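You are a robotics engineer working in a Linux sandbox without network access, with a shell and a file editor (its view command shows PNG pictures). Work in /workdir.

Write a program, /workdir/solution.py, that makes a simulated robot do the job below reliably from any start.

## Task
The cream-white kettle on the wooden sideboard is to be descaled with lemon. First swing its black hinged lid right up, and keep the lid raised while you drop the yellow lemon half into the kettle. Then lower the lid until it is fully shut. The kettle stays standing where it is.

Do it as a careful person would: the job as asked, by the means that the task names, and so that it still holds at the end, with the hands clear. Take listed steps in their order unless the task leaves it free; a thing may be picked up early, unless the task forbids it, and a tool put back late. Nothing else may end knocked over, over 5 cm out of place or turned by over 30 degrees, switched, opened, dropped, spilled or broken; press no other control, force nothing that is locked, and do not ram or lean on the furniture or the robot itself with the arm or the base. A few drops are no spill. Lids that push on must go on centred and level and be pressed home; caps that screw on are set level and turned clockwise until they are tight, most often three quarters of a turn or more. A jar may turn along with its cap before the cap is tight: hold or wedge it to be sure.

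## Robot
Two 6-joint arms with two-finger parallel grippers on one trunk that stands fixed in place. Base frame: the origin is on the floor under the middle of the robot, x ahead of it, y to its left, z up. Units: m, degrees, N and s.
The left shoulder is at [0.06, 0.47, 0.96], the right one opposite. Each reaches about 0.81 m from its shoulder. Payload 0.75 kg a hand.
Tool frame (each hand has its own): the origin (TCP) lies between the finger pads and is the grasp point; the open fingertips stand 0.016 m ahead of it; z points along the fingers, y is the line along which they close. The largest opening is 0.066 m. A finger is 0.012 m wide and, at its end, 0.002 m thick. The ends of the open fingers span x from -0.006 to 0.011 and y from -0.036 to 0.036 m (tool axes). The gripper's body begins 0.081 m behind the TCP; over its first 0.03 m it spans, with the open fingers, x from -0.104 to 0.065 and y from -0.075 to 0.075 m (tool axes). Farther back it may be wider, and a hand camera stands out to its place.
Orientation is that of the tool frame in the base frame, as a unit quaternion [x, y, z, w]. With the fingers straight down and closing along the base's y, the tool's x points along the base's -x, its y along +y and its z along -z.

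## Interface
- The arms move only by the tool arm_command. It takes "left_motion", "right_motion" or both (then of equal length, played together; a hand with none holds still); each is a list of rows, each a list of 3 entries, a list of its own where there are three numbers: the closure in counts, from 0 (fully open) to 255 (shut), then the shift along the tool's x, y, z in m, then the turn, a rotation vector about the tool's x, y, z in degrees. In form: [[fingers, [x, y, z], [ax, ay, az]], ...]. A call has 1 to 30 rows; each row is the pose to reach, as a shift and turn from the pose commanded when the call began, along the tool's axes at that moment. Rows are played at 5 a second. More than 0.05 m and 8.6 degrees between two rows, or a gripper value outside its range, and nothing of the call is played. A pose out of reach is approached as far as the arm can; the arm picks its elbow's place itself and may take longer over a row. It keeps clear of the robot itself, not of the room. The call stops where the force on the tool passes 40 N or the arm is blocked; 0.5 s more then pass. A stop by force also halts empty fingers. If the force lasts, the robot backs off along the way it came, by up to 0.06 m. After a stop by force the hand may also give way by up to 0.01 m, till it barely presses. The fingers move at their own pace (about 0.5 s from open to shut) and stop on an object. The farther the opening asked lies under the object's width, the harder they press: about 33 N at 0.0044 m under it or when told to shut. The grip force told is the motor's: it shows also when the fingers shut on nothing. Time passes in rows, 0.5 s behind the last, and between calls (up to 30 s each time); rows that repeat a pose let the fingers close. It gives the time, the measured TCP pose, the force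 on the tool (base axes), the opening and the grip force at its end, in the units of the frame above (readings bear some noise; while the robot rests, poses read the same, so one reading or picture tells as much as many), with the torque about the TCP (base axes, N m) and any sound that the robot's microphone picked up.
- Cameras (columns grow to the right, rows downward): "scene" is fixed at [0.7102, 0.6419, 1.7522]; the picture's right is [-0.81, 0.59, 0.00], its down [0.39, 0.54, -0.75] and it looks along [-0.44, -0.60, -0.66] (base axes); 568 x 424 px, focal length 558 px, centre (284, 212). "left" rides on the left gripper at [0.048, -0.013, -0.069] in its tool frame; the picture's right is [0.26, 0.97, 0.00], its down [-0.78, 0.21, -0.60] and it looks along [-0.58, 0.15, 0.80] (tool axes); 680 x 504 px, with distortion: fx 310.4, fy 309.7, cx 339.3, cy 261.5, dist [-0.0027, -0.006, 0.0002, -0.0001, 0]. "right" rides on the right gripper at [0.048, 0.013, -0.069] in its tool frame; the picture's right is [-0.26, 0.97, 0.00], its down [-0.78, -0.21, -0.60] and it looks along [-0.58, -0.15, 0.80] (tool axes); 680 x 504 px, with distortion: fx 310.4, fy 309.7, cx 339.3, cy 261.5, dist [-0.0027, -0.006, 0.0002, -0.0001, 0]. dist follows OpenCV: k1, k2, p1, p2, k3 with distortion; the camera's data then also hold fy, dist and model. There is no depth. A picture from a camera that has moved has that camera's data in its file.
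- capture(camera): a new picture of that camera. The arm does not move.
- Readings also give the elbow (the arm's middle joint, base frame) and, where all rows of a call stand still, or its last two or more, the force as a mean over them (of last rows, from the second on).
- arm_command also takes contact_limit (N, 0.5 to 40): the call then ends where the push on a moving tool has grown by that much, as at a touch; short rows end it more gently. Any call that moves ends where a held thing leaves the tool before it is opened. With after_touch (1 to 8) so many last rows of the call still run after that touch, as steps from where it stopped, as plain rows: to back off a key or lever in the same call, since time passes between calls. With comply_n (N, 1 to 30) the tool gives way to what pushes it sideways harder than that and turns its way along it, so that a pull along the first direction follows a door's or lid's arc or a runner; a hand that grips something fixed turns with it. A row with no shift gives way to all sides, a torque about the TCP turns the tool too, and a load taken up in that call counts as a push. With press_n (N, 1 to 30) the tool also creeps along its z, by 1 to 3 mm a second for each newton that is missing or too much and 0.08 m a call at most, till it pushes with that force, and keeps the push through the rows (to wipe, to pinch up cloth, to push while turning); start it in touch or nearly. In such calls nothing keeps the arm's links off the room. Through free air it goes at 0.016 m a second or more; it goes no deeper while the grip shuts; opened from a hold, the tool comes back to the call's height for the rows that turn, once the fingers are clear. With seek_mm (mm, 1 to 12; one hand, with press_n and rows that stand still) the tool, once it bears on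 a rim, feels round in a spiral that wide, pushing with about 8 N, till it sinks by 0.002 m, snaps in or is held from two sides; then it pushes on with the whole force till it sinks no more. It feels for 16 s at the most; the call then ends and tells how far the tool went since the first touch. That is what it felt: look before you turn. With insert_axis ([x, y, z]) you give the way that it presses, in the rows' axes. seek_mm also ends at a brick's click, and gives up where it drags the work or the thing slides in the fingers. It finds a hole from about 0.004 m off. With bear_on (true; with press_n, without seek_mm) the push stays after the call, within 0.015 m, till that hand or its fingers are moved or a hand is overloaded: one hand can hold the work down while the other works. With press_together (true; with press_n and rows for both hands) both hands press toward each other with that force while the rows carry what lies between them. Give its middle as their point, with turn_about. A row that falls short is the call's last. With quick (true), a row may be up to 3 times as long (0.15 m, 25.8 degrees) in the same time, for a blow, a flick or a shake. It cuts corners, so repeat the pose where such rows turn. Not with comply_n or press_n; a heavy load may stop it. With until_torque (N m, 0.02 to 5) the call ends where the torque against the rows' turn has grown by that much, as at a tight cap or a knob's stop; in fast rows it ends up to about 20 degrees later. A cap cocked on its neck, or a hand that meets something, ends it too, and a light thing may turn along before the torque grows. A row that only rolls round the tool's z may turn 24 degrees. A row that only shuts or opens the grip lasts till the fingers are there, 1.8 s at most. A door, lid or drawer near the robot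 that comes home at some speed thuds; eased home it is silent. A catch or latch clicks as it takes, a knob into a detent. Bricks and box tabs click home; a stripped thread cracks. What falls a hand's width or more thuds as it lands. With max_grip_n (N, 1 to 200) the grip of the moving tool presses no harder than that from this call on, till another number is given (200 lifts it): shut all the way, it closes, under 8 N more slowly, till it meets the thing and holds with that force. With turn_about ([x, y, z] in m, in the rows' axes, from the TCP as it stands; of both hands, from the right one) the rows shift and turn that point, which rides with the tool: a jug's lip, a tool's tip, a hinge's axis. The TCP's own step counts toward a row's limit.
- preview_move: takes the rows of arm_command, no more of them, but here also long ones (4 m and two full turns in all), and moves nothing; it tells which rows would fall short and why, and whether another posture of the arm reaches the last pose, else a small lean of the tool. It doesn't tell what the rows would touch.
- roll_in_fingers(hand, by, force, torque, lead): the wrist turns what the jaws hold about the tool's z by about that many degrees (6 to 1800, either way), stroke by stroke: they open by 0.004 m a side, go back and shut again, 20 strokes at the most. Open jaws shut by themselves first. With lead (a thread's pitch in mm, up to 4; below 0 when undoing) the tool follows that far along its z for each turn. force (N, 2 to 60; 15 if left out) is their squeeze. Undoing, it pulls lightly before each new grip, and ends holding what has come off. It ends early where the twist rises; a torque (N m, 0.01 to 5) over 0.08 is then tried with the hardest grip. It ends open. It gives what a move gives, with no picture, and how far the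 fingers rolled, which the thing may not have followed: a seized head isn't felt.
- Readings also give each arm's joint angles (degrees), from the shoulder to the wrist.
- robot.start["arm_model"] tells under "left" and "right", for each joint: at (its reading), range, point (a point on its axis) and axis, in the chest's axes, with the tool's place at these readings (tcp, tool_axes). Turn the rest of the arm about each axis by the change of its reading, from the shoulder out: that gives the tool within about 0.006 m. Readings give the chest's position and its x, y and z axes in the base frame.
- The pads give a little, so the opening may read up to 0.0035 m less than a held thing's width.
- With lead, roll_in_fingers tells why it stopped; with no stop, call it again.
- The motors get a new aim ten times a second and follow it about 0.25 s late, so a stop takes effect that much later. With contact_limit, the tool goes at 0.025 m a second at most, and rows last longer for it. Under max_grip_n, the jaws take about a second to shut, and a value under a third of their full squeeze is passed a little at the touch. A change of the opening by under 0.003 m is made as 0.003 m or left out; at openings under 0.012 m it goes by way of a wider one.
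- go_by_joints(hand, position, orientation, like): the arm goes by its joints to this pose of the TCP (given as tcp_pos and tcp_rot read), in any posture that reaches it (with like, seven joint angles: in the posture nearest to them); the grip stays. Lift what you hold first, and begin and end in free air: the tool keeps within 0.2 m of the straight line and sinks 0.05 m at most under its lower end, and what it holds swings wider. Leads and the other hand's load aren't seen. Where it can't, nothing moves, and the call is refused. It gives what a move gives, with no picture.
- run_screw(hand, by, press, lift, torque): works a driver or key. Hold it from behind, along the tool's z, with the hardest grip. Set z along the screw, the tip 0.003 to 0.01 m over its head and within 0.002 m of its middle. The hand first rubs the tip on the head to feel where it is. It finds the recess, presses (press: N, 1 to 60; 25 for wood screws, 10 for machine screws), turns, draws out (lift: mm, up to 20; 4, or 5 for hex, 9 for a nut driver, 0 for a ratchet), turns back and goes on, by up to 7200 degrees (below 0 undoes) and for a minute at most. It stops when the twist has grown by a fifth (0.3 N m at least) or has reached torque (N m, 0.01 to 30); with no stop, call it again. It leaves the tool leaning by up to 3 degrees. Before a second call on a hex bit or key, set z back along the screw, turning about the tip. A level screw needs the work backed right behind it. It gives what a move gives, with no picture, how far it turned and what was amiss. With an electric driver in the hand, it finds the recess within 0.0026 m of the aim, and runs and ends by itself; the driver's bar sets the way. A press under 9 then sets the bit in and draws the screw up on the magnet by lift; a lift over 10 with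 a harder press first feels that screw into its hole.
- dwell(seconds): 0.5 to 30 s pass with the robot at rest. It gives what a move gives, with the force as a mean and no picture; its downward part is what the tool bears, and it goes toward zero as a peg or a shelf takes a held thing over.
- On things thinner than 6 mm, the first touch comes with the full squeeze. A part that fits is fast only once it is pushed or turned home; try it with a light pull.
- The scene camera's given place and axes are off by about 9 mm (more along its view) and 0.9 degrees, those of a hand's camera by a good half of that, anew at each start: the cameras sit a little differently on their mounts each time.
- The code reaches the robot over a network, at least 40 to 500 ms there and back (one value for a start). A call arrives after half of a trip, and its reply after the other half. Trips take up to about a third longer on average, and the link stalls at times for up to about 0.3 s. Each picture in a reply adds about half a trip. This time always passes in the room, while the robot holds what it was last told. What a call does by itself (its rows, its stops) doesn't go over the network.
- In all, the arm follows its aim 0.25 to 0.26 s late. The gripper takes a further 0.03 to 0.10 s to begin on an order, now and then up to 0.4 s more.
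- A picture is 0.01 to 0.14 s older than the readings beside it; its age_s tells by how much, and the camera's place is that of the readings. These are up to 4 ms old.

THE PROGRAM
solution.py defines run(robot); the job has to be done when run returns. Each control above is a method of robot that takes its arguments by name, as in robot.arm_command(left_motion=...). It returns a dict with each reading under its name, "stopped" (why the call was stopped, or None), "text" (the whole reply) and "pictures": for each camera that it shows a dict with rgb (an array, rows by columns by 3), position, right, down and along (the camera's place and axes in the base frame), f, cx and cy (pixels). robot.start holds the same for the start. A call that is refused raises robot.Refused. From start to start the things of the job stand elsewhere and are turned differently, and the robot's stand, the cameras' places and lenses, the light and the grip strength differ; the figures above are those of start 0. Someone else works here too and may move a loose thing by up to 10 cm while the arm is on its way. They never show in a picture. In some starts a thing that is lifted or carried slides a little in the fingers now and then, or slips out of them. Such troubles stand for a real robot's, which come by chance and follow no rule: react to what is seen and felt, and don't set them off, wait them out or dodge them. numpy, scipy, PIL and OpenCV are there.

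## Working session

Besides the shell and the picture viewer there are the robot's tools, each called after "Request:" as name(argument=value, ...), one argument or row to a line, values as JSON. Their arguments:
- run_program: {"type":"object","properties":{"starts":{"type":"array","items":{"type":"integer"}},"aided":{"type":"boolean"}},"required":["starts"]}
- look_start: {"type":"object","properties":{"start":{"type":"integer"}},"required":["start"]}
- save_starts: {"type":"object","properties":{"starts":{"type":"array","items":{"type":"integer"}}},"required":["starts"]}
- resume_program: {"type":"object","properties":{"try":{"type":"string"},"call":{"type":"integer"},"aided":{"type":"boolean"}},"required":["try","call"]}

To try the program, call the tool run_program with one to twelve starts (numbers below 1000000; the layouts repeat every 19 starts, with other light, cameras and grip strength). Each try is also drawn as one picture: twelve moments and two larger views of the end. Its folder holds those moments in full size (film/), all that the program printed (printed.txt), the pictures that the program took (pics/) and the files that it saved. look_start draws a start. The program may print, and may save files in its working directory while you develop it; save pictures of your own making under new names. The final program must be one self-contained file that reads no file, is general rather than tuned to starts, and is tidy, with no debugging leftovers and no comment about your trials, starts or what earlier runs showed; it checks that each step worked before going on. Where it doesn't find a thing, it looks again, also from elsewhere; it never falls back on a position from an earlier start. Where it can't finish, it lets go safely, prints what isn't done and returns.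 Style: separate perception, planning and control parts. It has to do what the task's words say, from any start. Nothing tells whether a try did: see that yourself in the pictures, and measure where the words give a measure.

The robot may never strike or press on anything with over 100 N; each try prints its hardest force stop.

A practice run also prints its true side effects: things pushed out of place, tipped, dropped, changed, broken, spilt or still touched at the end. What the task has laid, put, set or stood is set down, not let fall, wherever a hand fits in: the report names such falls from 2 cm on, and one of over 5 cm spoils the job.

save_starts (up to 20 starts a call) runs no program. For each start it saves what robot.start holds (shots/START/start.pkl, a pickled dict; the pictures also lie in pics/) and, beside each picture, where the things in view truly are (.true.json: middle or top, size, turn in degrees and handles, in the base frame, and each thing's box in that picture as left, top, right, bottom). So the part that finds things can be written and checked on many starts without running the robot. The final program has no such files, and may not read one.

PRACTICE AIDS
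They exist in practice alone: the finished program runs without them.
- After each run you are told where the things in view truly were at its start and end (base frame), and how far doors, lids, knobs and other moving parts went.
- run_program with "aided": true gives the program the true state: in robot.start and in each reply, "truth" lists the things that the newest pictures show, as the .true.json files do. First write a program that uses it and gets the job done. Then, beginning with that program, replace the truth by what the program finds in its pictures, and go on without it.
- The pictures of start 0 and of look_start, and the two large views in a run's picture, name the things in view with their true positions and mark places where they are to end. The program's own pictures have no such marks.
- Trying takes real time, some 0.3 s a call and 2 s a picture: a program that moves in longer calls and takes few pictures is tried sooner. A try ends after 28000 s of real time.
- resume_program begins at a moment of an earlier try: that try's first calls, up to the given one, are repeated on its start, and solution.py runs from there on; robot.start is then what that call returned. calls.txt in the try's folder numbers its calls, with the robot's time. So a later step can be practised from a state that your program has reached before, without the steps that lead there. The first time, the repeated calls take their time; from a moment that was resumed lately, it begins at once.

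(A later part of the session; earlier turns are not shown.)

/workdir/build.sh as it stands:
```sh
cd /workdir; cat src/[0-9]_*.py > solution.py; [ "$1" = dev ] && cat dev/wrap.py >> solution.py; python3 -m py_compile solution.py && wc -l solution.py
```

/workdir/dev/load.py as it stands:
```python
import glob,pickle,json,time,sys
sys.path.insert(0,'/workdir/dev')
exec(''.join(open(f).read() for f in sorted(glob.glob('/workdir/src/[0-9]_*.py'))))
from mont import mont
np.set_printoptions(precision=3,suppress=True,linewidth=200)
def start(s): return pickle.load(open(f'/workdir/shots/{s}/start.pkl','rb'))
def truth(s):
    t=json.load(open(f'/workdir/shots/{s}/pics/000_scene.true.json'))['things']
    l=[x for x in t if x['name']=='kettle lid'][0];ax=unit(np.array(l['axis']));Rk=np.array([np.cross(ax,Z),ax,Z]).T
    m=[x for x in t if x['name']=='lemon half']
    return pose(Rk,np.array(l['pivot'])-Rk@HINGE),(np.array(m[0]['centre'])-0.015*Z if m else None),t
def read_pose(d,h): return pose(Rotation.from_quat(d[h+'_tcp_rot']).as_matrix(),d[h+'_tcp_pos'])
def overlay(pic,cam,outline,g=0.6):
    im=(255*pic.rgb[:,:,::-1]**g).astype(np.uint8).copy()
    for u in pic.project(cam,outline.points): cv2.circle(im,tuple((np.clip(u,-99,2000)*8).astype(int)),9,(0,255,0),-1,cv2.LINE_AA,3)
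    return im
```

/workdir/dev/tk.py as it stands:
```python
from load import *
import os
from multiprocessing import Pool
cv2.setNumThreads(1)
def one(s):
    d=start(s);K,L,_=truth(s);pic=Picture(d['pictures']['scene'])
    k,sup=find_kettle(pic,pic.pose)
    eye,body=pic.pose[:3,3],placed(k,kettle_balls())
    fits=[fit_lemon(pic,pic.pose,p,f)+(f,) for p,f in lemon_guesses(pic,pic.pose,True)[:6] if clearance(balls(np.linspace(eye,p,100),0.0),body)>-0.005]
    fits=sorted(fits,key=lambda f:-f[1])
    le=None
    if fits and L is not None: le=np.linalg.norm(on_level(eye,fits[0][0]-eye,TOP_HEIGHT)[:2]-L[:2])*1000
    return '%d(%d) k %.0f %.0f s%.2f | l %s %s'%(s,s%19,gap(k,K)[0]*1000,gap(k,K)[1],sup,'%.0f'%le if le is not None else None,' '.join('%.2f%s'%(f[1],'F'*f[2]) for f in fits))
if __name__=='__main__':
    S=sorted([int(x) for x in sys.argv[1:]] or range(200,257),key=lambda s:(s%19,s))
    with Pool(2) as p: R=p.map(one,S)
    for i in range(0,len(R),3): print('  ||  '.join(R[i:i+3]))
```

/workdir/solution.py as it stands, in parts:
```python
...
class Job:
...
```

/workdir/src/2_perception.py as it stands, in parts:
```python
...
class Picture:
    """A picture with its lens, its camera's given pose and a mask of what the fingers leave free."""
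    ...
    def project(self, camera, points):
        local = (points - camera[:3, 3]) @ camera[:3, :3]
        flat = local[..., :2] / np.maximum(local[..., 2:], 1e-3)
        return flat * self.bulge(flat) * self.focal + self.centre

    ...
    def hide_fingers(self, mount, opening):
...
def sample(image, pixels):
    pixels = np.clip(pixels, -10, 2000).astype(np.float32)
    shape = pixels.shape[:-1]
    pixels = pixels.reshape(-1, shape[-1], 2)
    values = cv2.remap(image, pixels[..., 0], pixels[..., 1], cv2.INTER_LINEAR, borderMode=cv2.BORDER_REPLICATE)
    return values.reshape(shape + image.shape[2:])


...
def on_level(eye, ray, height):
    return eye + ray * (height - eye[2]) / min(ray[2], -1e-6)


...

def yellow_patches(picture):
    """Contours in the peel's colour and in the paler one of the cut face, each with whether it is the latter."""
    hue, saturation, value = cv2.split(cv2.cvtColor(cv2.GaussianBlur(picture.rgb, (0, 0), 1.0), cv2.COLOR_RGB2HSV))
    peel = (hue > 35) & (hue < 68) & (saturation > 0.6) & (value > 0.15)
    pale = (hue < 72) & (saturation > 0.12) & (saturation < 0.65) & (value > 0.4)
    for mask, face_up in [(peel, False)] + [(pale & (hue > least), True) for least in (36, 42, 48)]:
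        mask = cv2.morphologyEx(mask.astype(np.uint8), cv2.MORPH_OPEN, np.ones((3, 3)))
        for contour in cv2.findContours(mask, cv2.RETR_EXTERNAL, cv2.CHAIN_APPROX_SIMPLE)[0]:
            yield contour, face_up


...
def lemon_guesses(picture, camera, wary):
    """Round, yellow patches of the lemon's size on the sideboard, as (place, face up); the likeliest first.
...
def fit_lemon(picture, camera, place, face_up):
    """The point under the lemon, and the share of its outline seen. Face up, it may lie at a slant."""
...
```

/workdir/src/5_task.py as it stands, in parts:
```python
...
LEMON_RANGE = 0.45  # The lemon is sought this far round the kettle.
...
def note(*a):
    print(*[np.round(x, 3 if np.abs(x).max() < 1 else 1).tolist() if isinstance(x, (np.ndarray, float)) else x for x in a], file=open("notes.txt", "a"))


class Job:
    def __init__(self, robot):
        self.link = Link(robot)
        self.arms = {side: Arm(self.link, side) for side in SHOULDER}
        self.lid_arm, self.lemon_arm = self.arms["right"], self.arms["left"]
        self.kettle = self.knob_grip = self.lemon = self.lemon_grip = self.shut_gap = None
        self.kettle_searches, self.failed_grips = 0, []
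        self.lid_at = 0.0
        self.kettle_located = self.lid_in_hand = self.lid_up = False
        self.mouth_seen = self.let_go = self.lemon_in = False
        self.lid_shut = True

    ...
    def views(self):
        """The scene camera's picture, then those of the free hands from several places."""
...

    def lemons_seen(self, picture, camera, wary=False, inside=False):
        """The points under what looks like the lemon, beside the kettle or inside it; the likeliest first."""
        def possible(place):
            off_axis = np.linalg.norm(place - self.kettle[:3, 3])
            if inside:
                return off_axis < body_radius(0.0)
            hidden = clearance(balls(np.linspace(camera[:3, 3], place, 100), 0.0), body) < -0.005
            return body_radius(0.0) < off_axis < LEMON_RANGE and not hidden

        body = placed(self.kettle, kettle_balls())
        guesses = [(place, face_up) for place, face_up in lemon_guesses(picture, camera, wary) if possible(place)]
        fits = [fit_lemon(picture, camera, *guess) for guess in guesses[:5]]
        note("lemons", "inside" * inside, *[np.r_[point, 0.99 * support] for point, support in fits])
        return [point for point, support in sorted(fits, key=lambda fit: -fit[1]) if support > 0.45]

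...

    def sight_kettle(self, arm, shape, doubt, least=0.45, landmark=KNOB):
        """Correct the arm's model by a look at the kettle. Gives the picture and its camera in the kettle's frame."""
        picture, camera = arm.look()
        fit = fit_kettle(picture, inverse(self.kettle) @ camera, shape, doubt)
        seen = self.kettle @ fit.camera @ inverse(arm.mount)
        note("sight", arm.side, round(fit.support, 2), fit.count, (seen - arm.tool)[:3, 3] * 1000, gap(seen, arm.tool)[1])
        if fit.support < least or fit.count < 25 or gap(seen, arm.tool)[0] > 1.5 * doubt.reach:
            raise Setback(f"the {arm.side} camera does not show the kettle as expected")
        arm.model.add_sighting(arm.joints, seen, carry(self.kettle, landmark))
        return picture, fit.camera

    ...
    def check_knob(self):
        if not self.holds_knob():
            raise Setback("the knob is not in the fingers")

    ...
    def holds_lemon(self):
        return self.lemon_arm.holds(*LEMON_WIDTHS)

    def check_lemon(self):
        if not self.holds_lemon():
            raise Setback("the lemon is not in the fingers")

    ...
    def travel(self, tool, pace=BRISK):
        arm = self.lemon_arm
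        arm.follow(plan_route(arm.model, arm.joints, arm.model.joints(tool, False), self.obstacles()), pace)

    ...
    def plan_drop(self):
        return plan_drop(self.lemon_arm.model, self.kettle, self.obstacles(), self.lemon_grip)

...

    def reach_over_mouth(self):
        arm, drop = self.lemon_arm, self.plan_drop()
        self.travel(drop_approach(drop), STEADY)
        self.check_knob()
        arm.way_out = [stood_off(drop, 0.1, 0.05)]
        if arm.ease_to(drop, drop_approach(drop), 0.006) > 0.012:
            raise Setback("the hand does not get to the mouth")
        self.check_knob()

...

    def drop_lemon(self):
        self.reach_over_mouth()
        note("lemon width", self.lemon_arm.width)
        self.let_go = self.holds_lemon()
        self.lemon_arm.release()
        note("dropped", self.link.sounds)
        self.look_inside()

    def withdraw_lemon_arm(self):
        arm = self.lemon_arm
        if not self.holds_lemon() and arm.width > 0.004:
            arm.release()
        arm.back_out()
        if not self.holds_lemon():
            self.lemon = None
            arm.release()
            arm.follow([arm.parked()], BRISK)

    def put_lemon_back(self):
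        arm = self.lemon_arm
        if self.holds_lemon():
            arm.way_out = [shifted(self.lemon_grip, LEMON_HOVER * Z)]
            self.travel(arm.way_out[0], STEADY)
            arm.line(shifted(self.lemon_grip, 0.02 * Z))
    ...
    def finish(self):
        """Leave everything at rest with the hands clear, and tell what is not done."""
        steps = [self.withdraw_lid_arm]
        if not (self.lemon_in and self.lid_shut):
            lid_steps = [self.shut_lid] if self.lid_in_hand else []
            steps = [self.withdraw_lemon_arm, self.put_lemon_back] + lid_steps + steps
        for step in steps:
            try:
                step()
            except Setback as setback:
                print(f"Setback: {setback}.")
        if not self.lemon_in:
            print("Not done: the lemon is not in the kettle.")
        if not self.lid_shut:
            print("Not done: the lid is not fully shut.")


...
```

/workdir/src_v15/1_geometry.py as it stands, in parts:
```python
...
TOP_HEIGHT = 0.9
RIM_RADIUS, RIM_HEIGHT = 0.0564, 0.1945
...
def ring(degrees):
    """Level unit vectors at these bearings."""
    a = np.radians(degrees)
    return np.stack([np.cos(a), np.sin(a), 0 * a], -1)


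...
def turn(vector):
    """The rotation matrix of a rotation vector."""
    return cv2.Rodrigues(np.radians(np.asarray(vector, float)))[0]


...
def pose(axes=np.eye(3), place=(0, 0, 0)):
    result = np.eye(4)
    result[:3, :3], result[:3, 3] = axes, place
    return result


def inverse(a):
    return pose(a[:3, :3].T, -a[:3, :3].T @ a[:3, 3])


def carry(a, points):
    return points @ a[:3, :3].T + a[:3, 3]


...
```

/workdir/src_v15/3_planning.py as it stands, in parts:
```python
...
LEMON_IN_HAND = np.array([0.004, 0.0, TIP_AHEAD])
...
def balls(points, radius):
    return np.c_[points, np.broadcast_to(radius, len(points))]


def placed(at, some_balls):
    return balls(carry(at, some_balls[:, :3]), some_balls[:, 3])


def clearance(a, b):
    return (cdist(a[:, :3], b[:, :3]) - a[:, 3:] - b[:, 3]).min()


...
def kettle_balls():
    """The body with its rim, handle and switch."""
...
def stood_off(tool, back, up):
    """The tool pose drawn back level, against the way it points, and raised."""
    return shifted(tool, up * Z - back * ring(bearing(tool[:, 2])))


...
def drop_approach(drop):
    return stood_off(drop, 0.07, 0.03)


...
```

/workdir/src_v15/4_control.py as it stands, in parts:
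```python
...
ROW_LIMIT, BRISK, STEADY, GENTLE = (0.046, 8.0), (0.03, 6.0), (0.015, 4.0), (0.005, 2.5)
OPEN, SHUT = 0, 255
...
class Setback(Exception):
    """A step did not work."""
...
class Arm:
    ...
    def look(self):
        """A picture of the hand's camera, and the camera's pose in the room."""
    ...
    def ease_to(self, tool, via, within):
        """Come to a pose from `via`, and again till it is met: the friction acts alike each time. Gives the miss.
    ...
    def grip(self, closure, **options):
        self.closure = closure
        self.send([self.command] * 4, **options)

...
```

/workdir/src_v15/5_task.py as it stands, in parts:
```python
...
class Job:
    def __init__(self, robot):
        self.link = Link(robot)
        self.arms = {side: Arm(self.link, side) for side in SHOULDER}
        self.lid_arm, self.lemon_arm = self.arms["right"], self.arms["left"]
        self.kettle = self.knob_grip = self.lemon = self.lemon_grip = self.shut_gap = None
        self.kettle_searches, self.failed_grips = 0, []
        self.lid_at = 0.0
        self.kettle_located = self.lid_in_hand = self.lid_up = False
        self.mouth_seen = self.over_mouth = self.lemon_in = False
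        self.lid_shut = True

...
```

View /tmp/m.png

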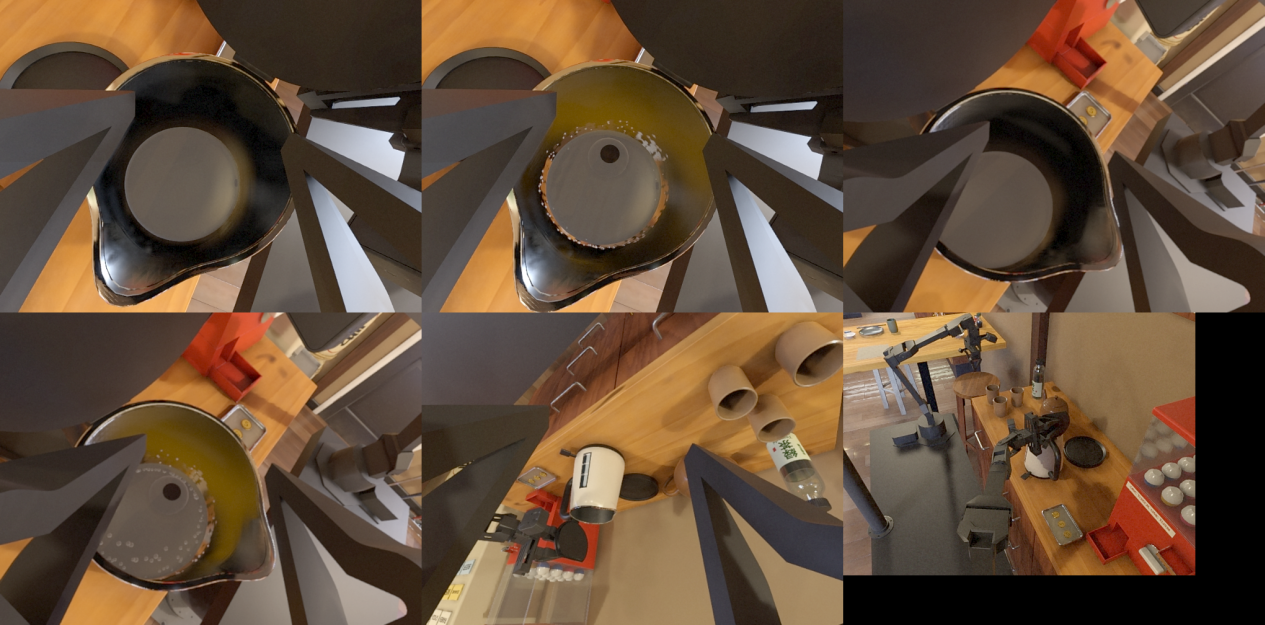

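```bash
cd /workdir; python3 - <<'E'
p='src/2_perception.py';s=open(p).read()
s=s.replace('''def yellow_patches(picture):
    """Contours in the peel's colour and in the paler one of the cut face, each with whether it is the latter."""
    hue, saturation, value = cv2.split(cv2.cvtColor(cv2.GaussianBlur(picture.rgb, (0, 0), 1.0), cv2.COLOR_RGB2HSV))
''','''def colours(picture):
    """Hue, saturation and value."""
    return cv2.split(cv2.cvtColor(cv2.GaussianBlur(picture.rgb, (0, 0), 1.0), cv2.COLOR_RGB2HSV))


def yellow_in_mouth(picture, camera):
    """The share of the kettle's mouth that shines yellow. The dark steel inside mirrors the lemon."""
    points = np.vstack([radius * ring(np.arange(0.0, 360, 5)) for radius in (0.02, 0.03, 0.04)]) + RIM_HEIGHT * Z
    hue, saturation, value = (sample(channel, picture.project(camera, points)) for channel in colours(picture))
    return np.mean((hue > 33) & (hue < 68) & (saturation > 0.6) & (value > 0.08))


def yellow_patches(picture):
    """Contours in the peel's colour and in the paler one of the cut face, each with whether it is the latter."""
    hue, saturation, value = colours(picture)
''')
open(p,'w').write(s)
E
cat > dev/ti2.py <<'E'
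from load import *
keep=pickle.load(open('/tmp/inside030.pkl','rb'))
for k,d in enumerate(keep):
    s=316+k//2
    import re
    kk=[l for l in open(f'runs/030_start{s}/notes.txt') if l.startswith('kettle')][0]
    x,y,yaw=[float(v) for v in re.findall(r'-?\d+\.?\d*',kk)[:3]]
    K=pose(turn(yaw*Z),[x,y,0.9]);pic=Picture(d)
    print(s,k%2,round(yellow_in_mouth(pic,inverse(K)@pic.pose),3),end=' | ')
E
python3 dev/ti2.py; head -3 runs/030_start316/notes.txt
```

```text
316 0 0.051 | 316 1 0.528 | 317 0 0.019 | 317 1 0.519 | 318 0 0.0 | 318 1 0.574 | 319 0 0.0 | 319 1 0.519 | 320 0 0.0 | 320 1 0.134 | 321 0 0.023 | 321 1 0.412 | kettle [0.368, 0.074] -96.5 0.813
lemons  [0.322, 0.281, 0.921, 0.876]
twist 2.1 0.702 118
```

```bash
cd /workdir; python3 - <<'E'
p='src/5_task.py';s=open(p).read()
old=s[s.index("    def lemons_seen"):s.index("    def sight_kettle")]
new='''    def lemons_seen(self, picture, camera, wary=False):
        """The points under what looks like the lemon on the sideboard, the likeliest first."""
        def possible(place):
            hidden = clearance(balls(np.linspace(camera[:3, 3], place, 100), 0.0), body) < -0.005
            return not hidden and RIM_RADIUS < np.linalg.norm(place - self.kettle[:3, 3]) < LEMON_RANGE

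        body = placed(self.kettle, kettle_balls())
        guesses = [(place, face_up) for place, face_up in lemon_guesses(picture, camera, wary) if possible(place)]
        fits = [fit_lemon(picture, camera, *guess) for guess in guesses[:5]]
        note("lemons", *[np.r_[point, 0.99 * support] for point, support in fits])
        return [point for point, support in sorted(fits, key=lambda fit: -fit[1]) if support > 0.45]

    def locate_lemon(self):
        """Find the lemon. One that left the hand over the mouth and does not lie outside is in the kettle."""
        for picture, camera in self.views():
            for point in self.lemons_seen(picture, camera, wary=True):
                self.lemon = on_level(camera[:3, 3], point - camera[:3, 3], TOP_HEIGHT)
                if self.over_mouth:
                    self.over_mouth = False
                    raise Setback("the lemon fell beside the kettle")
                return
        if not self.over_mouth:
            raise Setback("the lemon was not found")
        self.lemon_in = True

'''
s=s.replace(old,new)
old=s[s.index("    def reach_over_mouth"):s.index("    def withdraw_lemon_arm")]
new='''    def drop_lemon(self):
        """Let the lemon go over the mouth and look in after it."""
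        arm, drop = self.lemon_arm, self.plan_drop()
        self.travel(drop_approach(drop), STEADY)
        self.check_lemon()
        self.check_knob()
        arm.way_out = [stood_off(drop, 0.1, 0.05)]
        try:
            if arm.ease_to(drop, drop_approach(drop), 0.006) > 0.012:
                raise Setback("the hand does not get to the mouth")
            self.check_lemon()
            self.check_knob()
            note("lemon width", arm.width)
            arm.grip(OPEN)
        finally:
            from_axis = carry(inverse(self.kettle) @ arm.tool, LEMON_IN_HAND)[:2]
            self.over_mouth = not self.holds_lemon() and np.linalg.norm(from_axis) < RIM_RADIUS
        picture, camera = arm.look()
        self.lemon_in = yellow_in_mouth(picture, inverse(self.kettle) @ camera) > 0.15
        note("dropped", self.link.sounds, yellow_in_mouth(picture, inverse(self.kettle) @ camera))
        self.withdraw_lemon_arm()

'''
s=s.replace(old,new)
s=s.replace("self.mouth_seen = self.let_go = self.lemon_in = False","self.mouth_seen = self.over_mouth = self.lemon_in = False")
s=s.replace('print("Not done: the lemon is not in the kettle.")','print("Not done: the lemon was not seen to go into the kettle.")')
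open(p,'w').write(s)
E
cat > dev/tfp.py <<'E'
from load import *
import re
from multiprocessing import Pool
cv2.setNumThreads(1)
def one(f):
    log=pickle.load(open(f+'/log.pkl','rb'))
    k=[i for i,(n,kw,r) in enumerate(log) if 'thud' in str(r.get('heard'))]
    if not k: return 0,[]
    kk=[l for l in open(f+'/notes.txt') if l.startswith('kettle')][0]
    x,y,yaw=[float(v) for v in re.findall(r'-?\d+\.?\d*',kk)[:3]]
    K=pose(turn(yaw*Z),[x,y,0.9]);body=placed(K,kettle_balls());out=[];n_=0
    for i,(n,kw,r) in list(enumerate(log))[k[-1]:]:
        if n!='capture' or kw['camera']=='right': continue
        pic=Picture(r['pictures'][kw['camera']]);cam=pic.pose;n_+=1
        if kw['camera']=='left': pic.hide_fingers(inverse(read_pose(r,'left'))@cam,0.066)
        G=[(p,fu) for p,fu in lemon_guesses(pic,cam,True) if clearance(balls(np.linspace(cam[:3,3],p,100),0.0),body)>-0.005 and RIM_RADIUS<np.linalg.norm(p-K[:3,3])<0.45]
        for g in G[:5]:
            pt,su=fit_lemon(pic,cam,*g)
            if su>0.25: out.append((f[5:],i,kw['camera'],g[1],pt.round(2).tolist(),round(float(su),2)))
    return n_,out
if __name__=='__main__':
    F=[f for f in sorted(glob.glob('runs/02[3-9]_*')+glob.glob('runs/030_*')) if not f.endswith(('027_start307','027_start310','029_start218'))]
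    with Pool(2) as p: R=p.map(one,F)
    print(sum(r[0] for r in R),'pictures')
    for r in R:
        for o in r[1]: print(*o)
E
python3 dev/tfp.py
```

```text
multiprocessing.pool.RemoteTraceback: 
"""
Traceback (most recent call last):
  File "/workdir/dev/tfp.py", line 15, in one
    if kw['camera']=='left': pic.hide_fingers(inverse(read_pose(r,'left'))@cam,0.066)
                                                      ~~~~~~~~~^^^^^^^^^^
  File "/workdir/dev/load.py", line 12, in read_pose
    def read_pose(d,h): return pose(Rotation.from_quat(d[h+'_tcp_rot']).as_matrix(),d[h+'_tcp_pos'])
                                                       ~^^^^^^^^^^^^^^
KeyError: 'left_tcp_rot'
"""

The above exception was the direct cause of the following exception:

Traceback (most recent call last):
  File "/workdir/dev/tfp.py", line 23, in <module>
    with Pool(2) as p: R=p.map(one,F)
                         ~~~~~^^^^^^^
KeyError: 'left_tcp_rot'
```

```bash
cd /workdir; sed -i "s/inverse(read_pose(r,'left'))@cam/inverse(read_pose(log[0][2],'left'))@Picture(log[0][2]['pictures']['left']).pose/" dev/tfp.py; python3 dev/tfp.py; python3 dev/tk.py | grep -o "[0-9]*([0-9]*)[^|]*| l [^|]*F"
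```

```text
154 pictures
029_start233 95 left False [0.43, 0.09, 0.87] 0.93
029_start233 98 left False [0.41, 0.1, 0.89] 0.86
029_start233 100 left False [0.41, 0.1, 0.89] 0.83
029_start233 102 left False [0.41, 0.1, 0.9] 0.9
235(7) k 29 1 s0.82 | l 26 0.85 0.64F
255(8) k 9 2 s0.90 | l 8 0.80 0.78F
238(10) k 7 1 s0.92 | l 11 0.74 0.58F
246(18) k 24 0 s0.87 | l 28 0.86 0.67F
```

```bash
cd /workdir; cat > dev/swap.py <<'E'

_past, _calls = Job.lemon_past_kettle, []
def _swapped(self):
    _calls.append(1)
    return 1.0 if len(_calls) == 1 else _past(self)
Job.lemon_past_kettle = _swapped
E
sh build.sh dev; cat dev/swap.py >> solution.py
```

```text
1641 solution.py
```

Request:
run_program(
  starts=[204,233],
  aided=true,
)

```text
start 204: the program ran to its end; ended at 371 s after 183 calls; force stops 0; side effects: none; picture: runs/031_start204/film.png
truly, at the start (base frame, m): kettle lid middle [0.361, 0.071, 1.099], turned to -0.0 degrees (shut 0.0, open 82.0); lemon half middle [0.361, 0.325, 0.915], turned 38.0 degrees; kettle middle [0.389, 0.07, 0.998], turned 0.0 degrees; tea cup middle [0.328, 0.45, 0.944], turned 5.0 degrees; tea cup middle [0.328, 0.57, 0.944], turned 0.0 degrees; capsule knob middle [0.51, -0.41, 1.02], turned to -0.0 degrees (shut 0.0, open 360.0); tea cup middle [0.438, 0.5, 0.944], turned 0.0 degrees; toy capsule middle [0.562, -0.464, 1.182], turned 2.0 degrees; toy capsule middle [0.563, -0.401, 1.182], turned -1.0 degrees; beer ticket key middle [0.436, -0.705, 1.17], slid to -0.0 (shut 0.0, open 0.004); toy capsule middle [0.562, -0.34, 1.182], turned 0.0 degrees; toy capsule middle [0.62, -0.4, 1.182], turned -3.0 degrees; teapot lid middle [0.548, 0.296, 1.029], turned -90.0 degrees; toy capsule middle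 [0.62, -0.34, 1.182], turned -4.0 degrees; green tea bottle cap middle [0.64, 0.57, 1.111], turned -90.0 degrees; teapot middle [0.548, 0.3, 0.959], turned -90.0 degrees
truly, at the end (base frame, m): kettle lid middle [0.362, 0.07, 1.099], turned to -0.0 degrees (shut 0.0, open 82.0); lemon half middle [0.381, 0.034, 0.932], turned 12.0 degrees; kettle middle [0.39, 0.069, 0.998], turned -1.0 degrees
truly, parts that move: kettle lid turns from 0 (shut) to 82 (open) degrees: -0 at the start, -0 to 82 on the way, -0 at the end; capsule knob turns from 0 (shut) to 360 (open) degrees: -0 at the start, -0 to -0 on the way, -0 at the end; beer ticket key slides from 0 (shut) to 4 (open) mm: -0 at the start, -0 to -0 on the way, -0 at the end; kettle switch turns from 0 (shut) to 14 (open) degrees: -0 at the start, -0 to -0 on the way, 0 at the end; sake ticket key slides from 0 (shut) to 4 (open) mm: -0 at the start, -0 to -0 on the way, -0 at the end; guest stick drawer slides from 0 (shut) to 320 (open) mm: 0 at the start, 0 to 0 on the way, 0 at the end; candle drawer slides from 0 (shut) to 320 (open) mm: 0 at the start, 0 to 0 on the way, 0 at the end
Setback: the lemon lies on the side of the other hand.

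start 233: the program ran to its end; ended at 342 s after 170 calls; force stops 0; side effects: none; picture: runs/031_start233/film.png
truly, at the start (base frame, m): kettle lid middle [0.436, 0.006, 1.099], turned to -0.0 degrees (shut 0.0, open 82.0); lemon half middle [0.39, 0.203, 0.915], turned 133.0 degrees; kettle middle [0.434, -0.022, 0.998], turned -94.0 degrees; tea cup middle [0.4, 0.521, 0.944], turned 0.0 degrees; tea cup middle [0.4, 0.401, 0.944], turned 5.0 degrees; capsule knob middle [0.51, -0.51, 1.02], turned to -0.0 degrees (shut 0.0, open 360.0); toy capsule middle [0.562, -0.44, 1.182], turned 0.0 degrees; toy capsule middle [0.563, -0.501, 1.182], turned -1.0 degrees; toy capsule middle [0.562, -0.377, 1.182], turned 7.0 degrees; tea cup middle [0.51, 0.451, 0.944], turned 0.0 degrees; brass token middle [0.38, -0.31, 0.905], turned -160.0 degrees; toy capsule middle [0.62, -0.44, 1.182], turned -4.0 degrees; brass token middle [0.38, -0.27, 0.905], turned 73.0 degrees; token tray middle [0.38, -0.27, 0.906], turned 0.0 degrees; toy capsule middle [0.622, -0.376, 1.182], turned -1.0 degrees; green tea bottle cap middle [0.64, 0.47, 1.111], turned -90.0 degrees
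truly, at the end (base frame, m): kettle lid middle [0.449, 0.022, 1.099], turned to -0.0 degrees (shut 0.0, open 82.0); lemon half middle [0.39, 0.203, 0.915], turned 133.0 degrees; kettle middle [0.452, -0.006, 0.998], turned -83.0 degrees; toy capsule middle [0.562, -0.377, 1.182], turned 7.0 degrees; toy capsule middle [0.562, -0.44, 1.182], turned 0.0 degrees; toy capsule middle [0.622, -0.376, 1.182], turned -1.0 degrees; toy capsule middle [0.62, -0.44, 1.182], turned -4.0 degrees; toy capsule middle [0.563, -0.501, 1.182], turned -1.0 degrees; toy capsule middle [0.679, -0.376, 1.182], turned -5.0 degrees; toy capsule middle [0.62, -0.5, 1.182], turned -3.0 degrees; toy capsule middle [0.679, -0.439, 1.182], turned -4.0 degrees; toy capsule middle [0.562, -0.564, 1.182], turned 2.0 degrees; toy capsule middle [0.738, -0.377, 1.182], turned 4.0 degrees; toy capsule middle [0.68, -0.501, 1.182], turned 8.0 degrees; toy capsule middle [0.621, -0.563, 1.182], turned 3.0 degrees; capsule knob middle [0.51, -0.51, 1.02], turned to -0.0 degrees (shut 0.0, open 360.0)
truly, parts that move: kettle lid turns from 0 (shut) to 82 (open) degrees: -0 at the start, -0 to -0 on the way, -0 at the end; capsule knob turns from 0 (shut) to 360 (open) degrees: -0 at the start, -0 to -0 on the way, -0 at the end; beer ticket key slides from 0 (shut) to 4 (open) mm: -0 at the start, -0 to -0 on the way, -0 at the end; kettle switch turns from 0 (shut) to 14 (open) degrees: -0 at the start, -0 to -0 on the way, 0 at the end; guest stick drawer slides from 0 (shut) to 320 (open) mm: 0 at the start, 0 to 0 on the way, 0 at the end; candle drawer slides from 0 (shut) to 320 (open) mm: 0 at the start, 0 to 0 on the way, 0 at the end
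Setback: the right camera does not show the kettle as expected.
Setback: the right camera does not show the kettle as expected.
Setback: the right camera does not show the kettle as expected.
Setback: the right camera does not show the kettle as expected.
Setback: the right arm was stopped: stopped in row 19 (right hand): the arm was blocked; the commanded pose is now the measured one.
Setback: the right camera does not show the kettle as expected.
Setback: the right camera does not show the kettle as expected.
Setback: the right camera does not show the kettle as expected.
Not done: the lemon was not seen to go into the kettle.
```

```bash
cd /workdir; wc -l src/*.py; head -40 runs/031_start233/notes.txt | cut -c1-150
```

```text
  171 src/1_geometry.py
  467 src/2_perception.py
  220 src/3_planning.py
  212 src/4_control.py
  516 src/5_task.py
 1586 total
kettle [0.436, 0.015] -94.4 0.801
lemons [0.389, 0.206, 0.9, 0.772]
twist 2.0 0.838 165
sight left 0.84 165 [-0.5, -1.4, 1.7] 4.0
grip 90.0 12.0 True [0.1, 0.9, 0.6, 0.3, 0.05, 0.0] 2.0
sight left 0.66 83 [-2.5, 0.9, 1.1] 0.737
sight left 0.8 64 [-0.3, -0.4, -1.0] 0.706
ease [0.203, 0.664, 0.326] 0.436
knob 0.022 [0.46, 0.448, 0.721]
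sight right 0.57 42 [-3.6, 7.1, 4.0] 2.8
sight right 0.36 25 [-4.9, 10.0, 7.3] 4.6
SETBACK the right camera does not show the kettle as expected
kettle [0.436, 0.016] -94.2 0.816
lemons [0.385, 0.202, 0.909, 0.805]
twist 0.0 1.0 12
sight right 0.9 9 [-0.1, -1.8, -9.8] 1.2
SETBACK the right camera does not show the kettle as expected
kettle [0.427, 0.024] -94.0 0.874
lemons [0.387, 0.205, 0.902, 0.822]
twist 11.5 0.559 19
sight right 0.39 9 [-14.7, -16.1, -6.4] 1.3
SETBACK the right camera does not show the kettle as expected
kettle [0.449, 0.03] -84.3 0.543
kettle [0.438, 0.041] -83.8 0.849
lemons [0.389, 0.207, 0.9, 0.856]
twist -0.0 0.0 0
sight right 0.0 0 [0.0, 0.0, 0.0] 0.0
SETBACK the right camera does not show the kettle as expected
SETBACK the right arm was stopped: stopped in row 19 (right hand): the arm was
kettle [0.45, 0.032] -83.7 0.737
lemons
lemons [0.397, 0.185, 0.87, 0.99]
twist 0.0 0.0 0
sight right 0.0 0 [0.0, 0.0, 0.0] 0.0
SETBACK the right camera does not show the kettle as expected
kettle [0.443, 0.027] -82.2 0.815
lemons [0.392, 0.213, 0.895, 0.856]
twist 0.0 0.0 0
sight right 0.0 0 [-0.0, 0.0, 0.0] 0.0
SETBACK the right camera does not show the kettle as expected
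```

View /workdir/runs/031_start233/film.png

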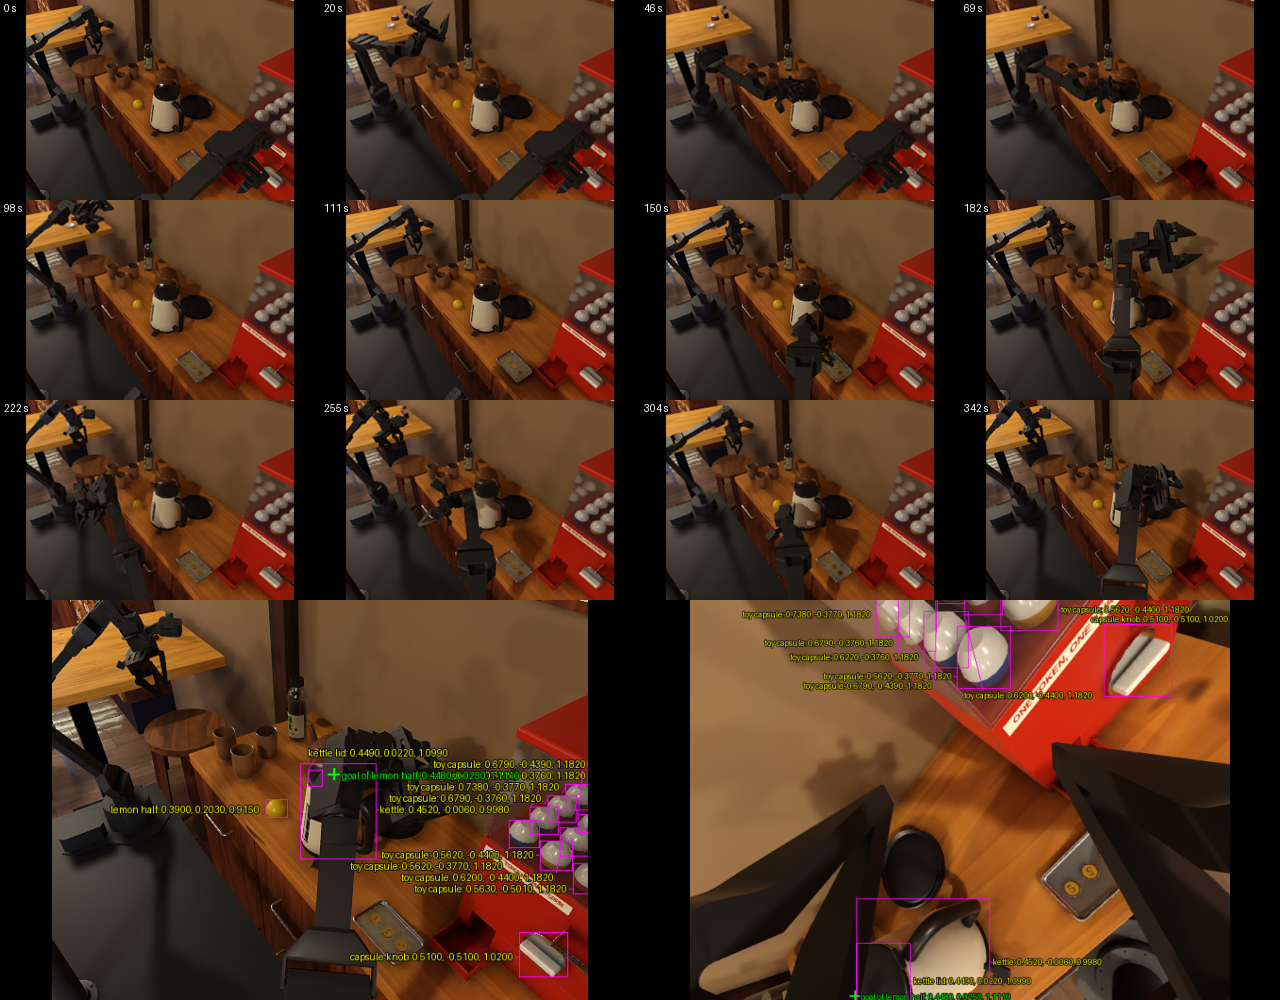

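```bash
cd /workdir; cat dev/lg.py; python3 - <<'E'
import pickle,numpy as np
log=pickle.load(open('/workdir/runs/031_start233/log.pkl','rb'))
for i,(n,kw,r) in enumerate(log[:80]):
    if n=='arm_command' and 'right_motion' in kw or n=='go_by_joints':
        t=r['text'].split('\n')[0][:260] if 'text' in r else ''
        print(i,n,len(kw.get('right_motion',[])),np.round(r['right_joint angles']).tolist(),np.round(r['right_tcp_pos'],2).tolist(),t)
E
```

```text
from load import *
run=sys.argv[1];log=pickle.load(open(glob.glob(f'/workdir/runs/{run}*/log.pkl')[0],'rb'))
a,b=(int(sys.argv[2]),int(sys.argv[3])) if len(sys.argv)>2 else (0,999)
for i,(n,kw,r) in enumerate(log):
    if not a<=i<=b: continue
    if n=='capture': print(i,'capture',kw['camera']);continue
    if n=='start': continue
    h=kw.get('hand') or ('left' if 'left_motion' in kw else 'right')
    extra={k:v for k,v in r.items() if not k.startswith(('left','right','chest')) and k not in('text','time','pictures') and v}
    print(i,n[:3],h[0],len(kw.get(h+'_motion',[])),r['time'],r[h+'_tcp_pos'],'F',r[h+'_force'],r[h+'_grip_width'],r[h+'_grasp_force'],extra)
4 go_by_joints 0 [0.0, -19.0, 0.0, 91.0, 0.0, 109.0, -0.0] [0.3, -0.47, 1.16] time: 10.7
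21 arm_command 20 [35.0, 16.0, 0.0, 36.0, -31.0, 108.0, -81.0] [0.47, -0.3, 1.25] time: 52.3
22 arm_command 17 [65.0, 37.0, 0.0, 23.0, -49.0, 96.0, -110.0] [0.42, -0.05, 1.19] time: 55.2
24 arm_command 3 [66.0, 34.0, 0.0, 26.0, -46.0, 96.0, -106.0] [0.4, -0.05, 1.2] time: 57.5
25 arm_command 3 [67.0, 31.0, 0.0, 26.0, -45.0, 98.0, -102.0] [0.39, -0.06, 1.22] time: 58.7
26 arm_command 3 [66.0, 31.0, 0.0, 27.0, -46.0, 97.0, -106.0] [0.4, -0.06, 1.22] time: 59.9
27 arm_command 4 [66.0, 36.0, 0.0, 24.0, -50.0, 94.0, -110.0] [0.42, -0.04, 1.19] time: 61.2
28 arm_command 11 [66.0, 37.0, 0.0, 24.0, -51.0, 94.0, -111.0] [0.42, -0.04, 1.2] time: 62.1
30 arm_command 11 [66.0, 37.0, 0.0, 24.0, -51.0, 94.0, -111.0] [0.42, -0.04, 1.2] time: 63.6
31 arm_command 20 [-3.0, -54.0, 0.0, 129.0, -24.0, 80.0, -136.0] [0.22, -0.56, 1.1] time: 68.2
32 arm_command 3 [-33.0, -60.0, 0.0, 131.0, -11.0, 78.0, -164.0] [0.17, -0.59, 1.09] time: 69.4
37 arm_command 20 [-26.0, -60.0, 0.0, 130.0, 2.0, 74.0, -175.0] [0.21, -0.54, 1.1] time: 80.9
38 arm_command 20 [107.0, -63.0, 0.0, 142.0, -17.0, 112.0, 2.0] [0.11, -0.44, 1.02] time: 83.8
39 arm_command 1 [108.0, -64.0, 0.0, 142.0, -18.0, 112.0, 3.0] [0.11, -0.44, 1.02] time: 84.5
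43 go_by_joints 0 [107.0, -64.0, 0.0, 142.0, -18.0, 112.0, 3.0] [0.11, -0.44, 1.02] time: 101.2
46 arm_command 20 [106.0, -64.0, 0.0, 142.0, -18.0, 112.0, 1.0] [0.11, -0.44, 1.02] time: 109.8
47 arm_command 20 [106.0, -64.0, 0.0, 142.0, -18.0, 112.0, 1.0] [0.11, -0.44, 1.02] time: 110.6
48 arm_command 1 [106.0, -64.0, 0.0, 142.0, -18.0, 112.0, 1.0] [0.11, -0.44, 1.02] time: 111.3
50 arm_command 20 [106.0, -64.0, 0.0, 142.0, -18.0, 112.0, 1.0] [0.11, -0.44, 1.02] time: 112.6
51 arm_command 7 [106.0, -64.0, 0.0, 142.0, -18.0, 112.0, 1.0] [0.11, -0.44, 1.02] time: 113.3
53 arm_command 2 [106.0, -64.0, 0.0, 142.0, -18.0, 112.0, 1.0] [0.11, -0.44, 1.02] time: 121.8
54 arm_command 3 [106.0, -64.0, 0.0, 142.0, -18.0, 112.0, 1.0] [0.11, -0.44, 1.02] time: 122.6
55 arm_command 2 [106.0, -64.0, 0.0, 142.0, -18.0, 112.0, 1.0] [0.11, -0.44, 1.02] time: 123.4
56 arm_command 2 [107.0, -62.0, 0.0, 142.0, -18.0, 109.0, 2.0] [0.11, -0.43, 1.02] time: 124.3
59 arm_command 20 [125.0, -62.0, 0.0, 142.0, -12.0, 113.0, 21.0] [0.08, -0.44, 1.02] time: 128.6
60 arm_command 5 [125.0, -62.0, 0.0, 142.0, -11.0, 113.0, 22.0] [0.08, -0.44, 1.02] time: 129.4
62 arm_command 20 [125.0, -62.0, 0.0, 142.0, -11.0, 113.0, 22.0] [0.08, -0.44, 1.02] time: 132.4
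63 arm_command 7 [79.0, -48.0, 0.0, 144.0, 0.0, 81.0, -47.0] [0.08, -0.35, 0.97] time: 134.4
68 arm_command 20 [45.0, 18.0, 0.0, 77.0, -39.0, 108.0, -85.0] [0.41, -0.29, 1.06] time: 148.4
69 arm_command 5 [52.0, 27.0, 0.0, 88.0, -36.0, 106.0, -88.0] [0.36, -0.27, 0.95] time: 150.0
71 arm_command 19 [50.0, 16.0, 0.0, 70.0, -46.0, 51.0, -144.0] [0.51, -0.11, 1.16] time: 154.9
73 arm_command 4 [50.0, 15.0, 0.0, 64.0, -51.0, 56.0, -135.0] [0.52, -0.12, 1.21] time: 161.7
74 arm_command 4 [50.0, 15.0, 0.0, 63.0, -53.0, 54.0, -131.0] [0.52, -0.13, 1.23] time: 163.1
75 arm_command 5 [50.0, 9.0, 0.0, 73.0, -55.0, 54.0, -128.0] [0.5, -0.15, 1.21] time: 164.7
76 arm_command 6 [48.0, 10.0, 0.0, 74.0, -55.0, 49.0, -134.0] [0.52, -0.15, 1.2] time: 166.4
79 arm_command 18 [78.0, 36.0, 0.0, 13.0, -55.0, 61.0, -168.0] [0.32, 0.08, 1.35] time: 172.7
```

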